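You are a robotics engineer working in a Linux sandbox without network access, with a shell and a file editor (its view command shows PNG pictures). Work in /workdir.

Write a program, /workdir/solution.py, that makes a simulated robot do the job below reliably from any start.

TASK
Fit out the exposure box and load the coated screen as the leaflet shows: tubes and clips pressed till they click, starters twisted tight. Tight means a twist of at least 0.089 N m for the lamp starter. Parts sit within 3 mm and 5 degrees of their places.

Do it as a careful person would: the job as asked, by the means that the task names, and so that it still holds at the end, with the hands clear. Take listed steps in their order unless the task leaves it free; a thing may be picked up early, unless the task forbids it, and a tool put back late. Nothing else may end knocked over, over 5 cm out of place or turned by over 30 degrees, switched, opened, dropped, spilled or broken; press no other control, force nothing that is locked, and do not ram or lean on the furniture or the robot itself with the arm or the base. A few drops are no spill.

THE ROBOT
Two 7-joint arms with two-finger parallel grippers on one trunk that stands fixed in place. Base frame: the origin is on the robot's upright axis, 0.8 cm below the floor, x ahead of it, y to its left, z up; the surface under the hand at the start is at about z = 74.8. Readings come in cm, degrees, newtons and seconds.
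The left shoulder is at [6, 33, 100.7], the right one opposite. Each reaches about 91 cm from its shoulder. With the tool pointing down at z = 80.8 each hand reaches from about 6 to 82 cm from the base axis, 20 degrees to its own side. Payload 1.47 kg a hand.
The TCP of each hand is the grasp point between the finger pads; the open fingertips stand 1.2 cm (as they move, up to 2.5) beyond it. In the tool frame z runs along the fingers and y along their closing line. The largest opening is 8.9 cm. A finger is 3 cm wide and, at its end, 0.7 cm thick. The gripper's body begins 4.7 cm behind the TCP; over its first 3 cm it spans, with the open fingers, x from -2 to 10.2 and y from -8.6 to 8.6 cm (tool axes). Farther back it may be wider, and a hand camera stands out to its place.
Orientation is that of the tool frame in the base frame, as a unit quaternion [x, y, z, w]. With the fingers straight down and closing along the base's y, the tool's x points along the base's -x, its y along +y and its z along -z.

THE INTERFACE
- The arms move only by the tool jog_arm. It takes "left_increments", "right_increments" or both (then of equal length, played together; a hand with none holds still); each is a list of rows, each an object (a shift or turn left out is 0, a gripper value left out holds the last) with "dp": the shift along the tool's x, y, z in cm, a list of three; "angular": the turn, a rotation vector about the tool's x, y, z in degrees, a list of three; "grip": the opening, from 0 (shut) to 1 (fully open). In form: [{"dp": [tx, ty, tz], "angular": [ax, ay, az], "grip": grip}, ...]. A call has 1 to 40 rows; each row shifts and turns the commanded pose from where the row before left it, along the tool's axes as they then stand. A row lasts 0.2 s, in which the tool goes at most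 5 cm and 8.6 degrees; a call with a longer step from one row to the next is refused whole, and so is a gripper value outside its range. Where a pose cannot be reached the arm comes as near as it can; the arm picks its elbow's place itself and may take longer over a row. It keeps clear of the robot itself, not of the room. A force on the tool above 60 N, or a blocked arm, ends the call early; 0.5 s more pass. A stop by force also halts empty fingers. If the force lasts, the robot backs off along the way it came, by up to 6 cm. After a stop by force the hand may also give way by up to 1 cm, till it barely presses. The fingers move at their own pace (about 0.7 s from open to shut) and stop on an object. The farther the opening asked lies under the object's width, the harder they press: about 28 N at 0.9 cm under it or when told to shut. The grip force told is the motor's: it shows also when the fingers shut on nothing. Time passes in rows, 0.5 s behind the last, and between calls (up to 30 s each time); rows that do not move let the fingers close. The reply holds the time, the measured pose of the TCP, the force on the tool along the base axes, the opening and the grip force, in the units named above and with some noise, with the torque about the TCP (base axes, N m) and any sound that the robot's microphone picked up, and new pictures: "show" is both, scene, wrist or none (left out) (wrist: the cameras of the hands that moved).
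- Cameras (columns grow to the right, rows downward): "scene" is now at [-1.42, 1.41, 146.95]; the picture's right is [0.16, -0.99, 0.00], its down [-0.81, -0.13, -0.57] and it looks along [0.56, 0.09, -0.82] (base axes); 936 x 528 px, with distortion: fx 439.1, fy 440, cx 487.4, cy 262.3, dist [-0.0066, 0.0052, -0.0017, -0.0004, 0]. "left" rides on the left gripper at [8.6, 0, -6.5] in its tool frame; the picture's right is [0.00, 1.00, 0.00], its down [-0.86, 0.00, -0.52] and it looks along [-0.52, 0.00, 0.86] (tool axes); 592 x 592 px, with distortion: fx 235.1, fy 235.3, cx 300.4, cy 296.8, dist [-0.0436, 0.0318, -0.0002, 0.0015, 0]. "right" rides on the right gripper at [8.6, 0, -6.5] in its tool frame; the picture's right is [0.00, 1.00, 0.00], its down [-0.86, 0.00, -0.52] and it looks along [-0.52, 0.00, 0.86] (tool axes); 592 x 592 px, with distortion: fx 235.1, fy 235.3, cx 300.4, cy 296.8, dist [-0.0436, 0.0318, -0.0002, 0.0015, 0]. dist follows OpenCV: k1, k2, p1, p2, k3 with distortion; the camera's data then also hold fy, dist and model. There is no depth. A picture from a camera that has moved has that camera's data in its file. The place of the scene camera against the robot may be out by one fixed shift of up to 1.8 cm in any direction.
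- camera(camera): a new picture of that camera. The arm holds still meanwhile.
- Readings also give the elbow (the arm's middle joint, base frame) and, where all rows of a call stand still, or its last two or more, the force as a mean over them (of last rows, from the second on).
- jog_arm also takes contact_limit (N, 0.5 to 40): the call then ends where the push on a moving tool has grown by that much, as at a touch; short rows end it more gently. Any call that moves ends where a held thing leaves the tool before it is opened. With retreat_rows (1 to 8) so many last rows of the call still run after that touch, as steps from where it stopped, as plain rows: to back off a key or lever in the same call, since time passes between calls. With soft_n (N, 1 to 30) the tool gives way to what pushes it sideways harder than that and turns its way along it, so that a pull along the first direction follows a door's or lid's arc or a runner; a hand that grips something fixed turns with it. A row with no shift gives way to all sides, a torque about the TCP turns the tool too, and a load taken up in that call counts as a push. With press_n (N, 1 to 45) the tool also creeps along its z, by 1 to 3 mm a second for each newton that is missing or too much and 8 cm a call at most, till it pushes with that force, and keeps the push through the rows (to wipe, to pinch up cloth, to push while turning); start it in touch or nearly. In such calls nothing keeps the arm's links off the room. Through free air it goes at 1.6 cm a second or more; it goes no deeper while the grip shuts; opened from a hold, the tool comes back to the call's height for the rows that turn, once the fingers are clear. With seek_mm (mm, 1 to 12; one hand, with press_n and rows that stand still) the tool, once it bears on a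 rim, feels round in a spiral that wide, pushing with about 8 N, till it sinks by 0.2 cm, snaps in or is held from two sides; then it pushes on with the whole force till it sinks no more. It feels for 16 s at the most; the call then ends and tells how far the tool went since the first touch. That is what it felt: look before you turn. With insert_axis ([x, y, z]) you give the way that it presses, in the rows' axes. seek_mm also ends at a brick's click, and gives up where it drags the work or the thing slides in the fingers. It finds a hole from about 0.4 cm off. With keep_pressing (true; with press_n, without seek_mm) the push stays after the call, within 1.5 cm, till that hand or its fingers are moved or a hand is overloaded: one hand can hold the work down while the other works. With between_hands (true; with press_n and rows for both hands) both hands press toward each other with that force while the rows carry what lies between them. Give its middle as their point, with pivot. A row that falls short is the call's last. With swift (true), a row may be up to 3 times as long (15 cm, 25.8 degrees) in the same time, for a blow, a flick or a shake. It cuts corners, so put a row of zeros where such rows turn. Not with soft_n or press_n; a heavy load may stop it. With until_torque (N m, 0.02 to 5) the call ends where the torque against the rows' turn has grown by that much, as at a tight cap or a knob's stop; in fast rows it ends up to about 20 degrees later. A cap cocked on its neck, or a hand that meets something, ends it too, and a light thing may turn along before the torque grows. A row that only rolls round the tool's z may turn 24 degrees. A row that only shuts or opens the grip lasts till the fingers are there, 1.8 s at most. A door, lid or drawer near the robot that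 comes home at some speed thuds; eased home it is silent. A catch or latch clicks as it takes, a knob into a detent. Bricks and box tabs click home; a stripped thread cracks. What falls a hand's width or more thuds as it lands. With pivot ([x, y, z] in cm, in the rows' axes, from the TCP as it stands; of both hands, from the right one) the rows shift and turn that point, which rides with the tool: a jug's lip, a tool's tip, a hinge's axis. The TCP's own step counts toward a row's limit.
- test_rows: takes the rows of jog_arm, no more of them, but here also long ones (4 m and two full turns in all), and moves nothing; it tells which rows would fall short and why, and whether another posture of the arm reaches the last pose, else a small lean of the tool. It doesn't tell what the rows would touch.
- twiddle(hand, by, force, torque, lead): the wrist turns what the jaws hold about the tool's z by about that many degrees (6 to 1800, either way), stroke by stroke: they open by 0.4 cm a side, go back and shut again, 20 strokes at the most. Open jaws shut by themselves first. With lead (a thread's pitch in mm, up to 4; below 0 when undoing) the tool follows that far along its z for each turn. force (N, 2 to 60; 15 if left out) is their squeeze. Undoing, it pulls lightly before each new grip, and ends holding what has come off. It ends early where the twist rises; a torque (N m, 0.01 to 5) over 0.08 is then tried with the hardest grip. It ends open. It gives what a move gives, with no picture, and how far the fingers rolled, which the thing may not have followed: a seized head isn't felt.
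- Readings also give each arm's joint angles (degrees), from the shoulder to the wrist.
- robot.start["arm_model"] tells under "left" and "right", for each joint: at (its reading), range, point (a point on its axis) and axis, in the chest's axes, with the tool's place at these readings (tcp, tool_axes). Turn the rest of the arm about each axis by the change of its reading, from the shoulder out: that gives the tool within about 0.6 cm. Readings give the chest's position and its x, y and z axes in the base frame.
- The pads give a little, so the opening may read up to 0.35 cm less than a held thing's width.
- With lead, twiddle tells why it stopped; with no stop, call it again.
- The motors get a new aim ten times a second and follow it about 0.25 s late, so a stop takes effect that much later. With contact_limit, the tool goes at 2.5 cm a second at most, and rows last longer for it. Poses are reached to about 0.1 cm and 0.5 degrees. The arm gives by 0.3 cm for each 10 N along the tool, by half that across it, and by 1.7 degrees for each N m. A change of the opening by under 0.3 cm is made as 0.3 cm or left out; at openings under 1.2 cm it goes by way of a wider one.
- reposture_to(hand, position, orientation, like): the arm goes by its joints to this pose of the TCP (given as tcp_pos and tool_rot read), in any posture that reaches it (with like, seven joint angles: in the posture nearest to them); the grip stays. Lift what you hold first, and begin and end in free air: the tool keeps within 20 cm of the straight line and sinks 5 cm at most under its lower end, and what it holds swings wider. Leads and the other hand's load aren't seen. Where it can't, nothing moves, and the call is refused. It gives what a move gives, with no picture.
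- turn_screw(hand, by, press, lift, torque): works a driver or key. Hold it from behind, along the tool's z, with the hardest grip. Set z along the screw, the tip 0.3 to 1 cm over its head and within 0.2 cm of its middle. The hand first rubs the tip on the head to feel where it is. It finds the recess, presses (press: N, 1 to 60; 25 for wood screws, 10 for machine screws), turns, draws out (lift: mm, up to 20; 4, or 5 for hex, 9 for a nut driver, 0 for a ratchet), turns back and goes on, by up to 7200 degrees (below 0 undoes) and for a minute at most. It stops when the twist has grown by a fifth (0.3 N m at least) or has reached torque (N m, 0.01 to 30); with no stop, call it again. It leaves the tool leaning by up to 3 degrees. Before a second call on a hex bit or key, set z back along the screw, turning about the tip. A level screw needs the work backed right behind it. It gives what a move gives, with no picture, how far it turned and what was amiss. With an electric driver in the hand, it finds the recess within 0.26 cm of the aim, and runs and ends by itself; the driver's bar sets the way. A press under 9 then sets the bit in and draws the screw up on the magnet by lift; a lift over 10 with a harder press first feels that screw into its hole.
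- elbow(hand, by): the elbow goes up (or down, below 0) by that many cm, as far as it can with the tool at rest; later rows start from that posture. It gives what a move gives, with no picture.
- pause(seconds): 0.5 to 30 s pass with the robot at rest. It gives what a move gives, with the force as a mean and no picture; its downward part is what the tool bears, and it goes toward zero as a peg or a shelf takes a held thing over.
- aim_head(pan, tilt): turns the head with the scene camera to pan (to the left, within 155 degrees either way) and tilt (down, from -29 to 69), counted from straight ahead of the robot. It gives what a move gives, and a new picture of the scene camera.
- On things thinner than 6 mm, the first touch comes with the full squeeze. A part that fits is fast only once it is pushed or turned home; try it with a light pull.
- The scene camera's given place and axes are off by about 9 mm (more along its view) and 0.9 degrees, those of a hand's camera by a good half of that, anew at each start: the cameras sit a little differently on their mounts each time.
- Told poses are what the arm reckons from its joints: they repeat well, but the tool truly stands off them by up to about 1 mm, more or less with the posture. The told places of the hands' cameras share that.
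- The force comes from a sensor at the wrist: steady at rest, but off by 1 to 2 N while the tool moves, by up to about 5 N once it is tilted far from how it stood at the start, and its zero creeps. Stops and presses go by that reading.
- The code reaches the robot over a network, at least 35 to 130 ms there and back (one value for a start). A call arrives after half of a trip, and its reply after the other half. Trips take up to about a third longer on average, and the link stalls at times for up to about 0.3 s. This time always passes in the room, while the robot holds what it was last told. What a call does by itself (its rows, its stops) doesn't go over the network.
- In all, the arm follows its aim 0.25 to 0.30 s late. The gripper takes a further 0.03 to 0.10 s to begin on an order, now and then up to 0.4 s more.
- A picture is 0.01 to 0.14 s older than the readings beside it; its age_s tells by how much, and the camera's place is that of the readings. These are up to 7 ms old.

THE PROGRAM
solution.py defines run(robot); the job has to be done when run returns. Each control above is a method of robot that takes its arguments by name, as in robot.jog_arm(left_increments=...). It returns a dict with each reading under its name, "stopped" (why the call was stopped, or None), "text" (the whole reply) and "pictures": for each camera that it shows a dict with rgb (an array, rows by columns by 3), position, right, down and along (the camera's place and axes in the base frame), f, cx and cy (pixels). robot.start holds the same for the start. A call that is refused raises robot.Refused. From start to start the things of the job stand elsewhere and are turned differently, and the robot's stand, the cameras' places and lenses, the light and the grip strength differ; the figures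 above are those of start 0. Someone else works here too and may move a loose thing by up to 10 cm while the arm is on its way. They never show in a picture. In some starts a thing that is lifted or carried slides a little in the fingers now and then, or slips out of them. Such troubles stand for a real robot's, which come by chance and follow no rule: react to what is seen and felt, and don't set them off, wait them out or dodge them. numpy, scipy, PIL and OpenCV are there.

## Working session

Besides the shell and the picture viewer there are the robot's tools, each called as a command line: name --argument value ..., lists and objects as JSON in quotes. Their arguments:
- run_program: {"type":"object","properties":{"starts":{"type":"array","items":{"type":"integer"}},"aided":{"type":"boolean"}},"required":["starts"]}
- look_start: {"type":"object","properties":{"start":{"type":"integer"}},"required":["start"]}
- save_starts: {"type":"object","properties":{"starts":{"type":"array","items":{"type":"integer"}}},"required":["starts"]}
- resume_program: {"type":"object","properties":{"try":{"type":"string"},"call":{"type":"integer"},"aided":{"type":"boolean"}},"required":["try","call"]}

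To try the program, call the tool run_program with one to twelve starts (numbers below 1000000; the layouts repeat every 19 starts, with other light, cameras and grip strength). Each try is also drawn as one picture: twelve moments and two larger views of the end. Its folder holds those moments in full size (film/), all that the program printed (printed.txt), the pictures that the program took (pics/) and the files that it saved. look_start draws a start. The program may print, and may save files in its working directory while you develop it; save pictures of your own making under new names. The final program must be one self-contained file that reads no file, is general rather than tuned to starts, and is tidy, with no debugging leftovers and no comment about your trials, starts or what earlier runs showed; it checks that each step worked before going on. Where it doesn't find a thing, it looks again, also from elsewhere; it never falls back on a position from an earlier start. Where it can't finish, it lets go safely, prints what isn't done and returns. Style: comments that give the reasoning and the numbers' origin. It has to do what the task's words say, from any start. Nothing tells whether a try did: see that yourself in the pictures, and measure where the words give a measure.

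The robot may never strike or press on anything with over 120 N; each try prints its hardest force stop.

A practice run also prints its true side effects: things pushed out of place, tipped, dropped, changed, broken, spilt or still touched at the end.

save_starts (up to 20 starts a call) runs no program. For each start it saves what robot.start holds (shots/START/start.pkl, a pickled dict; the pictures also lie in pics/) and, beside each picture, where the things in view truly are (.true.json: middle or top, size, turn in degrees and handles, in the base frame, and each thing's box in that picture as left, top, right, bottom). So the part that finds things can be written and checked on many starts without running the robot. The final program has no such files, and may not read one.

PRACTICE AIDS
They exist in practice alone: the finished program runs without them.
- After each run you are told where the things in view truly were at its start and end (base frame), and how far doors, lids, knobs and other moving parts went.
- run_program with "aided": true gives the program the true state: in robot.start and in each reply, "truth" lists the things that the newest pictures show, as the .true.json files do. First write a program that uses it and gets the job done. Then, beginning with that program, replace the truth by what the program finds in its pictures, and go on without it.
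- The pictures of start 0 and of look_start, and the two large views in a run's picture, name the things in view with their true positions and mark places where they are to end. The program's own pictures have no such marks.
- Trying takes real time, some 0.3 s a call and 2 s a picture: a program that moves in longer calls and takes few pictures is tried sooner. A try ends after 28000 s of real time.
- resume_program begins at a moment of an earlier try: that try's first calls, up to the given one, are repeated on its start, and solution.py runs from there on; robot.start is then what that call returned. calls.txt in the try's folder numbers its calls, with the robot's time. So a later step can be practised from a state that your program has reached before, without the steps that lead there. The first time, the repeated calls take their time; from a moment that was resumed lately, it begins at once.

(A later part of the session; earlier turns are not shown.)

run_program --starts '[140,141,142,143,144,145,146,147,148,149,150,151]'

```text
start 140: the program ran to its end; ended at 1269 s after 807 calls; force stops 0; side effects: none; picture: runs/049_start140/film.png
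truly, at the start (base frame, cm): exposure box middle [56.5, 11.4, 77.5], turned -90.0 degrees; acrylic pane middle [47.2, 51.2, 75.8], turned -87.0 degrees; coated screen middle [70.1, 52.5, 75.3], turned -87.0 degrees; pressure pad middle [71.7, -22.2, 77.0], turned -90.0 degrees; steel weight middle [61.7, -11.6, 77.4], turned 90.0 degrees; steel weight middle [62.4, -22.0, 77.4], turned 140.0 degrees; lamp tube middle [40.1, -22.1, 75.5], turned -90.0 degrees; lamp tube middle [44.8, -22.1, 75.5], turned -90.0 degrees; lamp tube middle [49.5, -22.1, 75.5], turned -90.0 degrees; lamp starter middle [36.3, -26.6, 75.3], turned 90.0 degrees; lamp starter middle [55.5, -16.0, 76.0], turned 90.0 degrees; lamp starter middle [55.5, -21.4, 76.0], turned 90.0 degrees; pane clip middle [55.9, -11.1, 75.2], turned -62.0 degrees; pane clip middle [52.5, -37.0, 74.9], turned -70.0 degrees; pane clip middle [63.7, -31.5, 75.2], turned 9.0 degrees; pane clip middle [72.4, -43.1, 74.6], turned -145.0 degrees
truly, at the end (base frame, cm): exposure box middle [56.4, 11.4, 77.5], turned -90.0 degrees; acrylic pane middle [56.4, 11.3, 81.4], turned -90.0 degrees; coated screen middle [56.5, 11.3, 81.4], turned 90.0 degrees; pressure pad middle [56.6, 11.3, 83.3], turned -91.0 degrees; steel weight middle [56.7, 19.1, 86.6], turned 120.0 degrees; steel weight middle [56.5, 3.4, 86.6], turned 154.0 degrees; lamp tube middle [62.7, 14.3, 76.7], turned -90.0 degrees; lamp tube middle [50.3, 14.4, 76.7], turned -90.0 degrees; lamp starter middle [62.6, -0.9, 77.4], turned -9.0 degrees; lamp starter middle [56.4, -0.8, 77.4], turned 61.0 degrees; lamp starter middle [50.2, -0.8, 77.4], turned 64.0 degrees; pane clip middle [69.5, 0.3, 81.3], turned -168.0 degrees; pane clip middle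 [69.6, 22.3, 81.3], turned 67.0 degrees; pane clip middle [43.4, 22.4, 81.3], turned 69.0 degrees; pane clip middle [43.3, 0.4, 81.3], turned -80.0 degrees; pane board middle [56.6, 51.7, 73.9], turned -87.0 degrees
All parts are fitted.

start 141: the program ran to its end; ended at 1190 s after 756 calls; force stops 0; side effects: none; picture: runs/049_start141/film.png
truly, at the start (base frame, cm): exposure box middle [50.6, 17.7, 78.8], turned -92.0 degrees; acrylic pane middle [46.4, 55.2, 77.1], turned -93.0 degrees; coated screen middle [74.1, 55.6, 76.6], turned -62.0 degrees; pressure pad middle [76.7, -21.7, 78.1], turned -109.0 degrees; steel weight middle [63.7, -10.1, 78.7], turned 130.0 degrees; steel weight middle [58.5, -16.6, 78.7], turned 86.0 degrees; lamp tube middle [36.7, -17.4, 76.8], turned -94.0 degrees; lamp tube middle [41.4, -17.7, 76.8], turned -94.0 degrees; lamp tube middle [46.1, -18.1, 76.8], turned -94.0 degrees; lamp starter middle [41.9, -4.0, 76.6], turned -1.0 degrees; lamp starter middle [52.6, -12.5, 77.3], turned 86.0 degrees; lamp starter middle [52.1, -17.9, 77.3], turned 86.0 degrees; pane clip middle [51.7, -23.8, 76.5], turned 86.0 degrees; pane clip middle [51.3, -32.1, 76.5], turned -51.0 degrees; pane clip middle [63.3, -24.5, 76.5], turned 41.0 degrees; pane clip middle [57.4, -32.7, 76.5], turned 123.0 degrees
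truly, at the end (base frame, cm): exposure box middle [50.6, 17.7, 78.8], turned -92.0 degrees; acrylic pane middle [50.7, 17.7, 82.7], turned -92.0 degrees; coated screen middle [50.8, 17.7, 82.7], turned -92.0 degrees; pressure pad middle [50.5, 17.7, 84.6], turned -92.0 degrees; steel weight middle [50.3, 9.7, 87.9], turned 158.0 degrees; steel weight middle [50.9, 25.7, 87.9], turned 128.0 degrees; lamp tube middle [44.5, 20.9, 78.0], turned -92.0 degrees; lamp tube middle [56.9, 20.5, 78.0], turned -92.0 degrees; lamp starter middle [56.4, 5.3, 78.7], turned 7.0 degrees; lamp starter middle [44.0, 5.7, 78.7], turned 53.0 degrees; lamp starter middle [50.2, 5.5, 78.7], turned 68.0 degrees; pane clip middle [64.1, 28.2, 82.6], turned 128.0 degrees; pane clip middle [37.1, 7.2, 82.6], turned 7.0 degrees; pane clip middle [37.9, 29.1, 82.6], turned 38.0 degrees; pane clip middle [63.3, 6.2, 82.6], turned 77.0 degrees; pane board middle [55.8, 54.6, 75.2], turned -93.0 degrees
All parts are fitted.

start 142: the program ran to its end; ended at 1295 s after 832 calls; force stops 0; side effects: none; picture: runs/049_start142/film.png
truly, at the start (base frame, cm): exposure box middle [49.8, 25.2, 77.3], turned -75.0 degrees; acrylic pane middle [34.3, 64.1, 75.5], turned -76.0 degrees; coated screen middle [60.9, 75.9, 75.1], turned -40.0 degrees; pressure pad middle [81.8, -3.1, 76.6], turned -23.0 degrees; steel weight middle [60.7, 2.3, 77.1], turned 101.0 degrees; steel weight middle [61.0, -4.2, 77.1], turned -170.0 degrees; lamp tube middle [41.4, -12.1, 75.3], turned -79.0 degrees; lamp tube middle [46.0, -11.2, 75.3], turned -79.0 degrees; lamp tube middle [50.6, -10.3, 75.3], turned -79.0 degrees; lamp starter middle [54.4, 2.1, 75.8], turned 101.0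 degrees; lamp starter middle [53.0, -3.7, 75.1], turned 15.0 degrees; lamp starter middle [56.4, -8.5, 75.8], turned 101.0 degrees; pane clip middle [57.5, -14.3, 74.9], turned 101.0 degrees; pane clip middle [50.0, -25.6, 74.7], turned -154.0 degrees; pane clip middle [65.0, -12.3, 74.9], turned 34.0 degrees; pane clip middle [66.9, -27.8, 74.3], turned -44.0 degrees
truly, at the end (base frame, cm): exposure box middle [49.7, 25.3, 77.3], turned -75.0 degrees; acrylic pane middle [49.7, 25.3, 81.1], turned -75.0 degrees; coated screen middle [49.9, 25.3, 81.2], turned -75.0 degrees; pressure pad middle [49.8, 25.4, 83.0], turned -75.0 degrees; steel weight middle [51.9, 17.7, 86.4], turned 115.0 degrees; steel weight middle [47.7, 33.0, 86.4], turned -140.0 degrees; lamp tube middle [43.0, 26.6, 76.6], turned -75.0 degrees; lamp tube middle [54.9, 29.8, 76.5], turned -75.0 degrees; lamp starter middle [58.9, 15.1, 77.2], turned -68.0 degrees; lamp starter middle [46.9, 11.9, 77.2], turned 85.0 degrees; pane clip middle [59.5, 39.3, 81.1], turned 147.0 degrees; pane clip middle [65.2, 18.1, 81.1], turned -101.0 degrees; pane clip middle [34.2, 32.5, 81.1], turned 109.0 degrees; pane clip middle [39.9, 11.3, 81.1], turned 16.0 degrees; pane board middle [43.4, 66.4, 73.7], turned -76.0 degrees
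All parts are fitted.

start 143: the program ran to its end; ended at 1277 s after 591 calls; force stops 0; side effects: none; picture: runs/049_start143/film.png
truly, at the start (base frame, cm): exposure box middle [51.5, 25.8, 78.7], turned -83.0 degrees; acrylic pane middle [40.5, 65.8, 76.9], turned -87.0 degrees; coated screen middle [71.7, 68.6, 76.5], turned -169.0 degrees; pressure pad middle [72.7, -8.7, 78.2], turned -87.0 degrees; steel weight middle [62.2, 1.3, 78.5], turned 93.0 degrees; steel weight middle [62.6, -6.7, 78.5], turned 93.0 degrees; lamp tube middle [41.1, -10.3, 76.7], turned -87.0 degrees; lamp tube middle [45.8, -10.1, 76.7], turned -87.0 degrees; lamp tube middle [50.5, -9.8, 76.7], turned -87.0 degrees; lamp starter middle [59.1, 7.1, 75.9], turned -153.0 degrees; lamp starter middle [56.9, -3.7, 76.4], turned 101.0 degrees; lamp starter middle [56.5, -8.8, 77.2], turned 93.0 degrees; pane clip middle [57.3, -15.7, 76.3], turned -50.0 degrees; pane clip middle [60.3, -23.3, 76.3], turned 171.0 degrees; pane clip middle [63.3, -14.4, 76.3], turned 93.0 degrees; pane clip middle [71.4, -31.8, 75.7], turned 154.0 degrees
truly, at the end (base frame, cm): exposure box middle [51.5, 25.8, 78.7], turned -83.0 degrees; acrylic pane middle [40.5, 65.8, 76.9], turned -87.0 degrees; coated screen middle [71.7, 68.6, 76.5], turned -169.0 degrees; pressure pad middle [72.9, -8.7, 78.2], turned -88.0 degrees; steel weight middle [62.5, 1.4, 78.5], turned 92.0 degrees; steel weight middle [62.8, -6.6, 78.5], turned 92.0 degrees; lamp tube middle [45.0, 28.1, 77.9], turned -83.0 degrees; lamp tube middle [51.2, 28.8, 77.9], turned -83.0 degrees; lamp tube middle [57.3, 29.5, 77.9], turned -83.0 degrees; lamp starter middle [64.0, 7.2, 75.9], turned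 -135.0 degrees; lamp starter middle [46.8, 13.0, 78.6], turned -54.0 degrees; lamp starter middle [59.1, 14.5, 78.6], turned 67.0 degrees; pane clip middle [57.4, -15.5, 76.3], turned -51.0 degrees; pane clip middle [60.3, -23.1, 76.3], turned 170.0 degrees; pane clip middle [63.5, -14.3, 76.3], turned 92.0 degrees; pane clip middle [71.4, -31.8, 75.7], turned 154.0 degrees
Looking again, since the lamp starter is not where it was.
Looking again, since the lamp starter slipped out of the fingers.
Looking again, since no hand can take the lamp starter to its place.
Looking again, since no hand can take the lamp starter to its place.
Looking again, since no hand can take the lamp starter to its place.
Looking again, since no hand can take the lamp starter to its place.
Looking again, since no hand can take the lamp starter to its place.
Looking again, since no hand can take the lamp starter to its place.
Looking again, since no hand can take the lamp starter to its place.
Looking again, since the lamp starter is not where it was.
Looking again, since the lamp starter is not where it was.
Stopped, since not every lamp starter can be fitted.
Not fitted: 1 x lamp starter, 1 x acrylic pane, 4 x pane clip, 1 x coated screen, 1 x pressure pad, 2 x steel weight.

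start 144: the program ran to its end; ended at 1525 s after 894 calls; force stops 0; side effects: none; picture: runs/049_start144/film.png
truly, at the start (base frame, cm): exposure box middle [46.9, 26.7, 77.0], turned -76.0 degrees; acrylic pane middle [30.6, 61.9, 75.2], turned -75.0 degrees; coated screen middle [52.8, 67.8, 74.8], turned -75.0 degrees; pressure pad middle [79.0, -3.4, 76.4], turned -111.0 degrees; steel weight middle [58.9, 7.9, 76.8], turned -173.0 degrees; steel weight middle [61.8, -3.0, 76.8], turned 104.0 degrees; lamp tube middle [41.5, -10.9, 75.0], turned -76.0 degrees; lamp tube middle [46.0, -9.7, 75.0], turned -76.0 degrees; lamp tube middle [50.6, -8.5, 75.0], turned -76.0 degrees; lamp starter middle [53.5, 4.1, 75.5], turned 104.0 degrees; lamp starter middle [53.0, -2.0, 74.8], turned 29.0 degrees; lamp starter middle [56.2, -6.3, 75.5], turned 104.0 degrees; pane clip middle [66.3, -11.7, 74.6], turned -157.0 degrees; pane clip middle [47.6, -24.6, 74.4], turned 69.0 degrees; pane clip middle [60.2, -17.4, 74.6], turned 69.0 degrees; pane clip middle [67.7, -31.2, 74.0], turned -167.0 degrees
truly, at the end (base frame, cm): exposure box middle [46.9, 26.7, 77.0], turned -76.0 degrees; acrylic pane middle [47.0, 26.6, 80.8], turned -76.0 degrees; coated screen middle [47.0, 26.6, 80.9], turned 104.0 degrees; pressure pad middle [46.9, 26.6, 82.7], turned -76.0 degrees; steel weight middle [45.0, 34.3, 86.1], turned -129.0 degrees; steel weight middle [48.8, 18.8, 86.1], turned 118.0 degrees; lamp tube middle [52.2, 31.1, 76.2], turned -75.0 degrees; lamp tube middle [40.2, 28.0, 76.2], turned -76.0 degrees; lamp starter middle [50.0, 14.9, 76.9], turned 75.0 degrees; lamp starter middle [56.0, 16.4, 76.9], turned -64.0 degrees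; lamp starter middle [43.9, 13.3, 76.9], turned 89.0 degrees; pane clip middle [31.5, 34.1, 80.8], turned -72.0 degrees; pane clip middle [56.8, 40.6, 80.8], turned -130.0 degrees; pane clip middle [62.3, 19.3, 80.8], turned 127.0 degrees; pane clip middle [37.0, 12.8, 80.8], turned -104.0 degrees; pane board middle [39.7, 64.3, 73.4], turned -75.0 degrees
All parts are fitted.

start 145: the program ran to its end; ended at 1058 s after 697 calls; force stops 0; side effects: none; picture: runs/049_start145/film.png
truly, at the start (base frame, cm): exposure box middle [55.0, 1.0, 78.5], turned 171.0 degrees; acrylic pane middle [51.3, 47.0, 76.7], turned -98.0 degrees; coated screen middle [82.5, 39.3, 76.3], turned 165.0 degrees; pressure pad middle [66.7, -39.1, 77.9], turned 65.0 degrees; steel weight middle [53.2, -19.8, 78.3], turned 80.0 degrees; steel weight middle [51.9, -27.7, 78.3], turned 80.0 degrees; lamp tube middle [30.1, -26.5, 76.5], turned -100.0 degrees; lamp tube middle [34.8, -27.3, 76.5], turned -100.0 degrees; lamp tube middle [39.4, -28.1, 76.5], turned -100.0 degrees; lamp starter middle [47.3, -17.8, 77.0], turned 80.0 degrees; lamp starter middle [46.4, -23.1, 77.0], turned 80.0 degrees; lamp starter middle [45.5, -28.4, 77.0], turned 80.0 degrees; pane clip middle [44.5, -34.2, 76.1], turned 80.0 degrees; pane clip middle [43.4, -40.4, 76.1], turned 80.0 degrees; pane clip middle [55.1, -35.0, 76.1], turned -80.0 degrees; pane clip middle [53.3, -44.4, 76.1], turned -15.0 degrees
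truly, at the end (base frame, cm): exposure box middle [55.0, 1.0, 78.5], turned 171.0 degrees; acrylic pane middle [55.0, 1.1, 82.3], turned -9.0 degrees; coated screen middle [55.0, 1.1, 82.4], turned 171.0 degrees; pressure pad middle [55.0, 1.0, 84.2], turned -9.0 degrees; steel weight middle [63.0, -0.2, 87.6], turned 102.0 degrees; steel weight middle [47.2, 2.3, 87.6], turned 116.0 degrees; lamp tube middle [57.0, -5.6, 77.7], turned -9.0 degrees; lamp tube middle [59.0, 6.7, 77.7], turned -10.0 degrees; lamp tube middle [58.0, 0.5, 77.7], turned -9.0 degrees; lamp starter middle [44.0, 9.1, 78.4], turned 71.0 degrees; lamp starter middle [42.0, -3.1, 78.4], turned 86.0 degrees; pane clip middle [68.0, 12.2, 82.3], turned 177.0 degrees; pane clip middle [63.7, -13.7, 82.3], turned 116.0 degrees; pane clip middle [42.0, -10.1, 82.3], turned -40.0 degrees; pane clip middle [46.3, 15.7, 82.3], turned 44.0 degrees; lamp board middle [46.5, -29.3, 75.4], turned -100.0 degrees
All parts are fitted.

start 146: the program ran to its end; ended at 1421 s after 894 calls; force stops 0; side effects: none; picture: runs/049_start146/film.png
truly, at the start (base frame, cm): exposure box middle [62.2, 8.9, 77.0], turned -99.0 degrees; acrylic pane middle [55.5, 50.0, 75.2], turned -98.0 degrees; coated screen middle [81.3, 48.7, 74.8], turned 91.0 degrees; pressure pad middle [77.5, -33.5, 76.4], turned 51.0 degrees; steel weight middle [68.8, -14.3, 76.8], turned -22.0 degrees; steel weight middle [60.9, -24.2, 76.8], turned 83.0 degrees; lamp tube middle [39.2, -23.8, 75.0], turned -97.0 degrees; lamp tube middle [43.8, -24.4, 75.0], turned -97.0 degrees; lamp tube middle [48.5, -25.1, 75.0], turned -97.0 degrees; lamp starter middle [57.4, -36.9, 74.7], turned 120.0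 degrees; lamp starter middle [55.3, -19.8, 75.5], turned 83.0 degrees; lamp starter middle [55.9, -24.7, 74.7], turned 105.0 degrees; pane clip middle [53.8, -31.0, 74.6], turned 83.0 degrees; pane clip middle [47.0, -38.9, 74.6], turned -16.0 degrees; pane clip middle [60.2, -31.8, 74.6], turned 83.0 degrees; pane clip middle [60.7, -46.9, 74.0], turned 74.0 degrees
truly, at the end (base frame, cm): exposure box middle [62.2, 8.9, 77.0], turned -99.0 degrees; acrylic pane middle [62.1, 8.9, 80.8], turned -99.0 degrees; coated screen middle [62.2, 8.9, 80.9], turned -99.0 degrees; pressure pad middle [62.2, 8.8, 82.7], turned 81.0 degrees; steel weight middle [60.9, 1.0, 86.1], turned 0.0 degrees; steel weight middle [63.5, 16.8, 86.1], turned 148.0 degrees; lamp tube middle [68.8, 10.9, 76.2], turned -99.0 degrees; lamp tube middle [62.7, 11.8, 76.2], turned -99.0 degrees; lamp tube middle [56.6, 12.8, 76.2], turned -99.0 degrees; lamp starter middle [54.1, -2.2, 76.9], turned -18.0 degrees; pane clip middle [76.9, 17.7, 80.7], turned 104.0 degrees; pane clip middle [73.4, -4.1, 80.7], turned 110.0 degrees; pane clip middle [47.5, 0.1, 80.7], turned 104.0 degrees; pane clip middle [51.0, 21.8, 80.7], turned -157.0 degrees
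All parts are fitted.

start 147: the program ran to its end; ended at 1218 s after 749 calls; force stops 0; side effects: none; picture: runs/049_start147/film.png
truly, at the start (base frame, cm): exposure box middle [57.6, 32.6, 78.4], turned -84.0 degrees; acrylic pane middle [44.7, 72.0, 76.6], turned -87.0 degrees; coated screen middle [75.4, 78.4, 76.2], turned -13.0 degrees; pressure pad middle [83.9, 0.1, 77.8], turned 180.0 degrees; steel weight middle [65.3, 8.8, 78.2], turned 94.0 degrees; steel weight middle [65.8, 0.8, 78.2], turned 94.0 degrees; lamp tube middle [44.4, -3.1, 76.4], turned -86.0 degrees; lamp tube middle [49.1, -2.8, 76.4], turned -86.0 degrees; lamp tube middle [53.8, -2.5, 76.4], turned -86.0 degrees; lamp starter middle [59.1, 9.4, 76.9], turned 94.0 degrees; lamp starter middle [59.4, 4.0, 76.9], turned 94.0 degrees; lamp starter middle [59.7, -1.4, 76.9], turned 94.0 degrees; pane clip middle [60.1, -7.3, 76.0], turned 94.0 degrees; pane clip middle [57.6, -17.0, 75.9], turned 151.0 degrees; pane clip middle [66.6, -6.9, 76.0], turned 94.0 degrees; pane clip middle [68.2, -12.3, 76.0], turned 151.0 degrees
truly, at the end (base frame, cm): exposure box middle [57.5, 32.6, 78.4], turned -84.0 degrees; acrylic pane middle [57.5, 32.6, 82.2], turned 96.0 degrees; coated screen middle [57.6, 32.5, 82.3], turned -84.0 degrees; pressure pad middle [57.5, 32.5, 84.1], turned 96.0 degrees; steel weight middle [58.3, 24.6, 87.5], turned 100.0 degrees; steel weight middle [56.7, 40.4, 87.5], turned 130.0 degrees; lamp tube middle [57.2, 35.6, 77.6], turned -84.0 degrees; lamp tube middle [51.0, 34.9, 77.6], turned -84.0 degrees; lamp tube middle [63.4, 36.2, 77.6], turned -84.0 degrees; lamp starter middle [52.5, 19.8, 78.3], turned 69.0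 degrees; pane clip middle [69.4, 44.8, 82.2], turned 123.0 degrees; pane clip middle [43.4, 42.2, 82.2], turned 133.0 degrees; pane clip middle [71.6, 22.9, 82.2], turned 109.0 degrees; pane clip middle [45.5, 20.3, 82.2], turned -174.0 degrees; pane board middle [54.1, 72.5, 74.8], turned -87.0 degrees
Looking again, since the coated screen slipped out of the fingers.
All parts are fitted.

start 148: the program ran to its end; ended at 1485 s after 862 calls; force stops 0; side effects: none; picture: runs/049_start148/film.png
truly, at the start (base frame, cm): exposure box middle [59.1, 12.1, 77.1], turned -3.0 degrees; acrylic pane middle [50.8, 54.1, 75.3], turned 93.0 degrees; coated screen middle [73.9, 45.9, 74.9], turned -91.0 degrees; pressure pad middle [77.1, -30.0, 76.5], turned -93.0 degrees; steel weight middle [66.0, -9.3, 76.7], turned -130.0 degrees; steel weight middle [61.3, -22.2, 76.9], turned 88.0 degrees; lamp tube middle [39.5, -23.9, 75.1], turned -92.0 degrees; lamp tube middle [44.2, -24.1, 75.1], turned -92.0 degrees; lamp tube middle [48.9, -24.3, 75.1], turned -92.0 degrees; lamp starter middle [59.9, -30.2, 74.8], turned 80.0 degrees; lamp starter middle [55.2, -18.4, 75.6], turned 88.0 degrees; lamp starter middle [55.7, -25.4, 74.8], turned 81.0 degrees; pane clip middle [54.8, -29.7, 74.7], turned 88.0 degrees; pane clip middle [54.5, -36.0, 74.7], turned 88.0 degrees; pane clip middle [65.9, -33.1, 74.7], turned 9.0 degrees; pane clip middle [67.4, -42.2, 74.1], turned 24.0 degrees
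truly, at the end (base frame, cm): exposure box middle [59.1, 12.1, 77.1], turned -3.0 degrees; acrylic pane middle [59.1, 12.1, 80.9], turned -3.0 degrees; coated screen middle [59.1, 12.1, 81.0], turned 176.0 degrees; pressure pad middle [59.1, 12.1, 82.8], turned -3.0 degrees; steel weight middle [67.1, 11.7, 86.2], turned -179.0 degrees; steel weight middle [51.2, 12.6, 86.2], turned 115.0 degrees; lamp tube middle [56.5, 18.4, 76.3], turned -3.0 degrees; lamp tube middle [56.1, 12.2, 76.3], turned -3.0 degrees; lamp tube middle [55.7, 6.1, 76.3], turned 177.0 degrees; lamp starter middle [71.6, 17.5, 77.0], turned -54.0 degrees; pane clip middle [70.8, 24.5, 80.9], turned 82.0 degrees; pane clip middle [47.3, -0.4, 80.9], turned 129.0 degrees; pane clip middle [48.9, 25.8, 80.9], turned 31.0 degrees; pane clip middle [69.3, -1.7, 80.9], turned 19.0 degrees
Looking again, since the coated screen slipped out of the fingers.
All parts are fitted.

start 149: the program ran to its end; ended at 1163 s after 716 calls; force stops 0; side effects: none; picture: runs/049_start149/film.png
truly, at the start (base frame, cm): exposure box middle [46.4, 29.3, 77.5], turned -3.0 degrees; acrylic pane middle [36.9, 66.5, 75.7], turned -86.0 degrees; coated screen middle [59.9, 68.3, 75.3], turned -86.0 degrees; pressure pad middle [74.7, -4.9, 76.9], turned 55.0 degrees; steel weight middle [57.2, 9.6, 77.0], turned 89.0 degrees; steel weight middle [58.2, -1.5, 77.3], turned -178.0 degrees; lamp tube middle [35.7, -8.1, 75.4], turned -84.0 degrees; lamp tube middle [40.3, -7.7, 75.4], turned -84.0 degrees; lamp tube middle [45.0, -7.2, 75.4], turned -84.0 degrees; lamp starter middle [49.9, 4.8, 76.0], turned 96.0 degrees; lamp starter middle [50.4, -0.6, 76.0], turned 96.0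 degrees; lamp starter middle [51.0, -6.0, 76.0], turned 96.0 degrees; pane clip middle [51.5, -11.8, 75.1], turned 96.0 degrees; pane clip middle [56.6, -19.2, 75.1], turned -169.0 degrees; pane clip middle [58.0, -11.2, 75.1], turned 96.0 degrees; pane clip middle [62.4, -27.6, 74.5], turned -100.0 degrees
truly, at the end (base frame, cm): exposure box middle [46.4, 29.4, 77.5], turned -2.0 degrees; acrylic pane middle [46.4, 29.4, 81.3], turned 178.0 degrees; coated screen middle [46.4, 29.4, 81.4], turned 178.0 degrees; pressure pad middle [46.4, 29.4, 83.2], turned -2.0 degrees; steel weight middle [54.3, 29.1, 86.6], turned 126.0 degrees; steel weight middle [38.4, 29.7, 86.6], turned -150.0 degrees; lamp tube middle [43.7, 35.7, 76.7], turned -2.0 degrees; lamp tube middle [43.4, 29.5, 76.7], turned -3.0 degrees; lamp tube middle [43.1, 23.3, 76.7], turned 177.0 degrees; lamp starter middle [58.3, 22.7, 77.4], turned 63.0 degrees; lamp starter middle [58.9, 35.0, 77.4], turned 123.0 degrees; pane clip middle [58.0, 42.0, 81.2], turned 154.0 degrees; pane clip middle [36.0, 42.9, 81.2], turned 144.0 degrees; pane clip middle [56.8, 15.8, 81.2], turned 124.0 degrees; pane clip middle [34.8, 16.8, 81.2], turned -44.0 degrees; pane board middle [46.3, 67.2, 73.9], turned -86.0 degrees
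All parts are fitted.

start 150: the program ran to its end; ended at 1581 s after 980 calls; force stops 0; side effects: none; picture: runs/049_start150/film.png
truly, at the start (base frame, cm): exposure box middle [52.7, 25.0, 77.1], turned 17.0 degrees; acrylic pane middle [37.6, 60.4, 75.4], turned -71.0 degrees; coated screen middle [62.0, 70.6, 74.9], turned 90.0 degrees; pressure pad middle [81.1, -4.5, 76.6], turned 23.0 degrees; steel weight middle [70.6, 5.3, 77.0], turned 158.0 degrees; steel weight middle [64.5, -7.5, 77.0], turned 104.0 degrees; lamp tube middle [44.1, -15.3, 75.1], turned -76.0 degrees; lamp tube middle [48.7, -14.1, 75.1], turned -76.0 degrees; lamp tube middle [53.2, -12.9, 75.1], turned -76.0 degrees; lamp starter middle [68.2, -16.5, 74.9], turned 53.0 degrees; lamp starter middle [57.6, -5.5, 75.6], turned 104.0 degrees; lamp starter middle [56.8, -10.4, 74.9], turned -118.0 degrees; pane clip middle [61.9, -17.5, 74.8], turned -34.0 degrees; pane clip middle [55.6, -27.2, 74.7], turned -157.0 degrees; pane clip middle [50.0, 1.6, 74.5], turned -53.0 degrees; pane clip middle [75.5, -27.1, 74.2], turned -157.0 degrees
truly, at the end (base frame, cm): exposure box middle [51.9, 24.2, 77.1], turned 17.0 degrees; acrylic pane middle [51.9, 24.2, 81.0], turned -163.0 degrees; coated screen middle [51.9, 24.2, 81.0], turned 17.0 degrees; pressure pad middle [51.9, 24.2, 82.9], turned 16.0 degrees; steel weight middle [59.5, 26.5, 86.2], turned 174.0 degrees; steel weight middle [44.3, 22.0, 86.2], turned 136.0 degrees; lamp tube middle [47.3, 29.3, 76.3], turned 17.0 degrees; lamp tube middle [49.1, 23.4, 76.3], turned 17.0 degrees; lamp tube middle [50.8, 17.4, 76.3], turned 17.0 degrees; lamp starter middle [61.9, 33.7, 77.1],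 turned 39.0 degrees; pane clip middle [45.1, 8.5, 80.9], turned -3.0 degrees; pane clip middle [66.2, 14.8, 80.9], turned 2.0 degrees; pane clip middle [58.7, 39.9, 80.9], turned 24.0 degrees; pane clip middle [37.7, 33.7, 80.9], turned -96.0 degrees; pane board middle [43.0, 62.8, 73.5], turned -76.0 degrees
Looking again, since the box is not where it was.
All parts are fitted.

start 151: the program ran to its end; ended at 1343 s after 822 calls; force stops 0; side effects: none; picture: runs/049_start151/film.png
truly, at the start (base frame, cm): exposure box middle [51.4, 23.5, 78.3], turned -87.0 degrees; acrylic pane middle [42.5, 64.3, 76.5], turned -86.0 degrees; coated screen middle [71.8, 69.9, 76.1], turned 108.0 degrees; pressure pad middle [69.9, -18.6, 77.8], turned 101.0 degrees; steel weight middle [59.0, -0.4, 78.1], turned -141.0 degrees; steel weight middle [58.1, -11.8, 78.1], turned 80.0 degrees; lamp tube middle [35.3, -13.9, 76.2], turned -86.0 degrees; lamp tube middle [40.0, -13.6, 76.2], turned -86.0 degrees; lamp tube middle [44.7, -13.3, 76.2], turned -86.0 degrees; lamp starter middle [48.5, 2.2, 75.8], turned 119.0 degrees; lamp starter middle [50.3, -6.8, 76.8], turned 94.0 degrees; lamp starter middle [50.7, -12.2, 76.8], turned 94.0 degrees; pane clip middle [51.1, -18.1, 75.9], turned 94.0 degrees; pane clip middle [41.7, -27.4, 75.9], turned 59.0 degrees; pane clip middle [57.6, -17.6, 75.9], turned 94.0 degrees; pane clip middle [58.2, -32.5, 75.3], turned -164.0 degrees
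truly, at the end (base frame, cm): exposure box middle [51.4, 23.5, 78.3], turned -87.0 degrees; acrylic pane middle [51.4, 23.5, 82.1], turned -87.0 degrees; coated screen middle [51.4, 23.5, 82.2], turned -87.0 degrees; pressure pad middle [51.5, 23.5, 84.0], turned 92.0 degrees; steel weight middle [51.7, 15.5, 87.4], turned -138.0 degrees; steel weight middle [51.1, 31.6, 87.4], turned 126.0 degrees; lamp tube middle [45.1, 26.2, 77.5], turned -87.0 degrees; lamp tube middle [57.5, 26.8, 77.5], turned -87.0 degrees; lamp starter middle [45.8, 11.0, 78.2], turned 5.0 degrees; lamp starter middle [52.0, 11.3, 78.2], turned 67.0 degrees; lamp starter middle [58.2, 11.6, 78.2], turned 67.0 degrees; pane clip middle [64.0, 35.1, 82.0], turned 142.0 degrees; pane clip middle [65.0, 13.2, 82.0], turned 106.0 degrees; pane clip middle [37.8, 33.9, 82.0], turned -98.0 degrees; pane clip middle [38.8, 11.9, 82.0], turned -116.0 degrees; pane board middle [51.8, 65.0, 74.7], turned -86.0 degrees
All parts are fitted.
```

```bash
cd /workdir; cmp solution.py tmp/solution_049.py && echo same; ls runs | tail -15; cat runs/049_start143/printed.txt; ls runs/049_start143 runs/049_start143/pics | head -80
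```

```text
same
048_start137
048_start138
048_start139
049_start140
049_start141
049_start142
049_start143
049_start144
049_start145
049_start146
049_start147
049_start148
049_start149
049_start150
049_start151
Looking again, since the lamp starter is not where it was.
Looking again, since the lamp starter slipped out of the fingers.
Looking again, since no hand can take the lamp starter to its place.
Looking again, since no hand can take the lamp starter to its place.
Looking again, since no hand can take the lamp starter to its place.
Looking again, since no hand can take the lamp starter to its place.
Looking again, since no hand can take the lamp starter to its place.
Looking again, since no hand can take the lamp starter to its place.
Looking again, since no hand can take the lamp starter to its place.
Looking again, since the lamp starter is not where it was.
Looking again, since the lamp starter is not where it was.
Stopped, since not every lamp starter can be fitted.
Not fitted: 1 x lamp starter, 1 x acrylic pane, 4 x pane clip, 1 x coated screen, 1 x pressure pad, 2 x steel weight.
runs/049_start143:
calls.txt
film
film.png
pics
printed.txt
solution.py

runs/049_start143/pics:
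000_left.json
000_left.png
000_right.json
000_right.png
000_scene.json
000_scene.png
004_scene.json
004_scene.png
007_left.json
007_left.png
010_left.json
010_left.png
012_left.json
012_left.png
015_left.json
015_left.png
017_left.json
017_left.png
020_left.json
020_left.png
022_left.json
022_left.png
027_right.json
027_right.png
031_right.json
031_right.png
034_right.json
034_right.png
037_right.json
037_right.png
039_right.json
039_right.png
042_right.json
042_right.png
044_right.json
044_right.png
049_left.json
049_left.png
052_left.json
052_left.png
064_left.json
064_left.png
067_left.json
067_left.png
114_left.json
114_left.png
117_left.json
117_left.png
130_left.json
130_left.png
133_left.json
133_left.png
179_left.json
179_left.png
182_left.json
182_left.png
195_left.json
195_left.png
197_left.json
197_left.png
243_left.json
243_left.png
246_left.json
246_left.png
250_right.json
250_right.png
253_right.json
253_right.png
255_right.json
255_right.png
259_left.json
```

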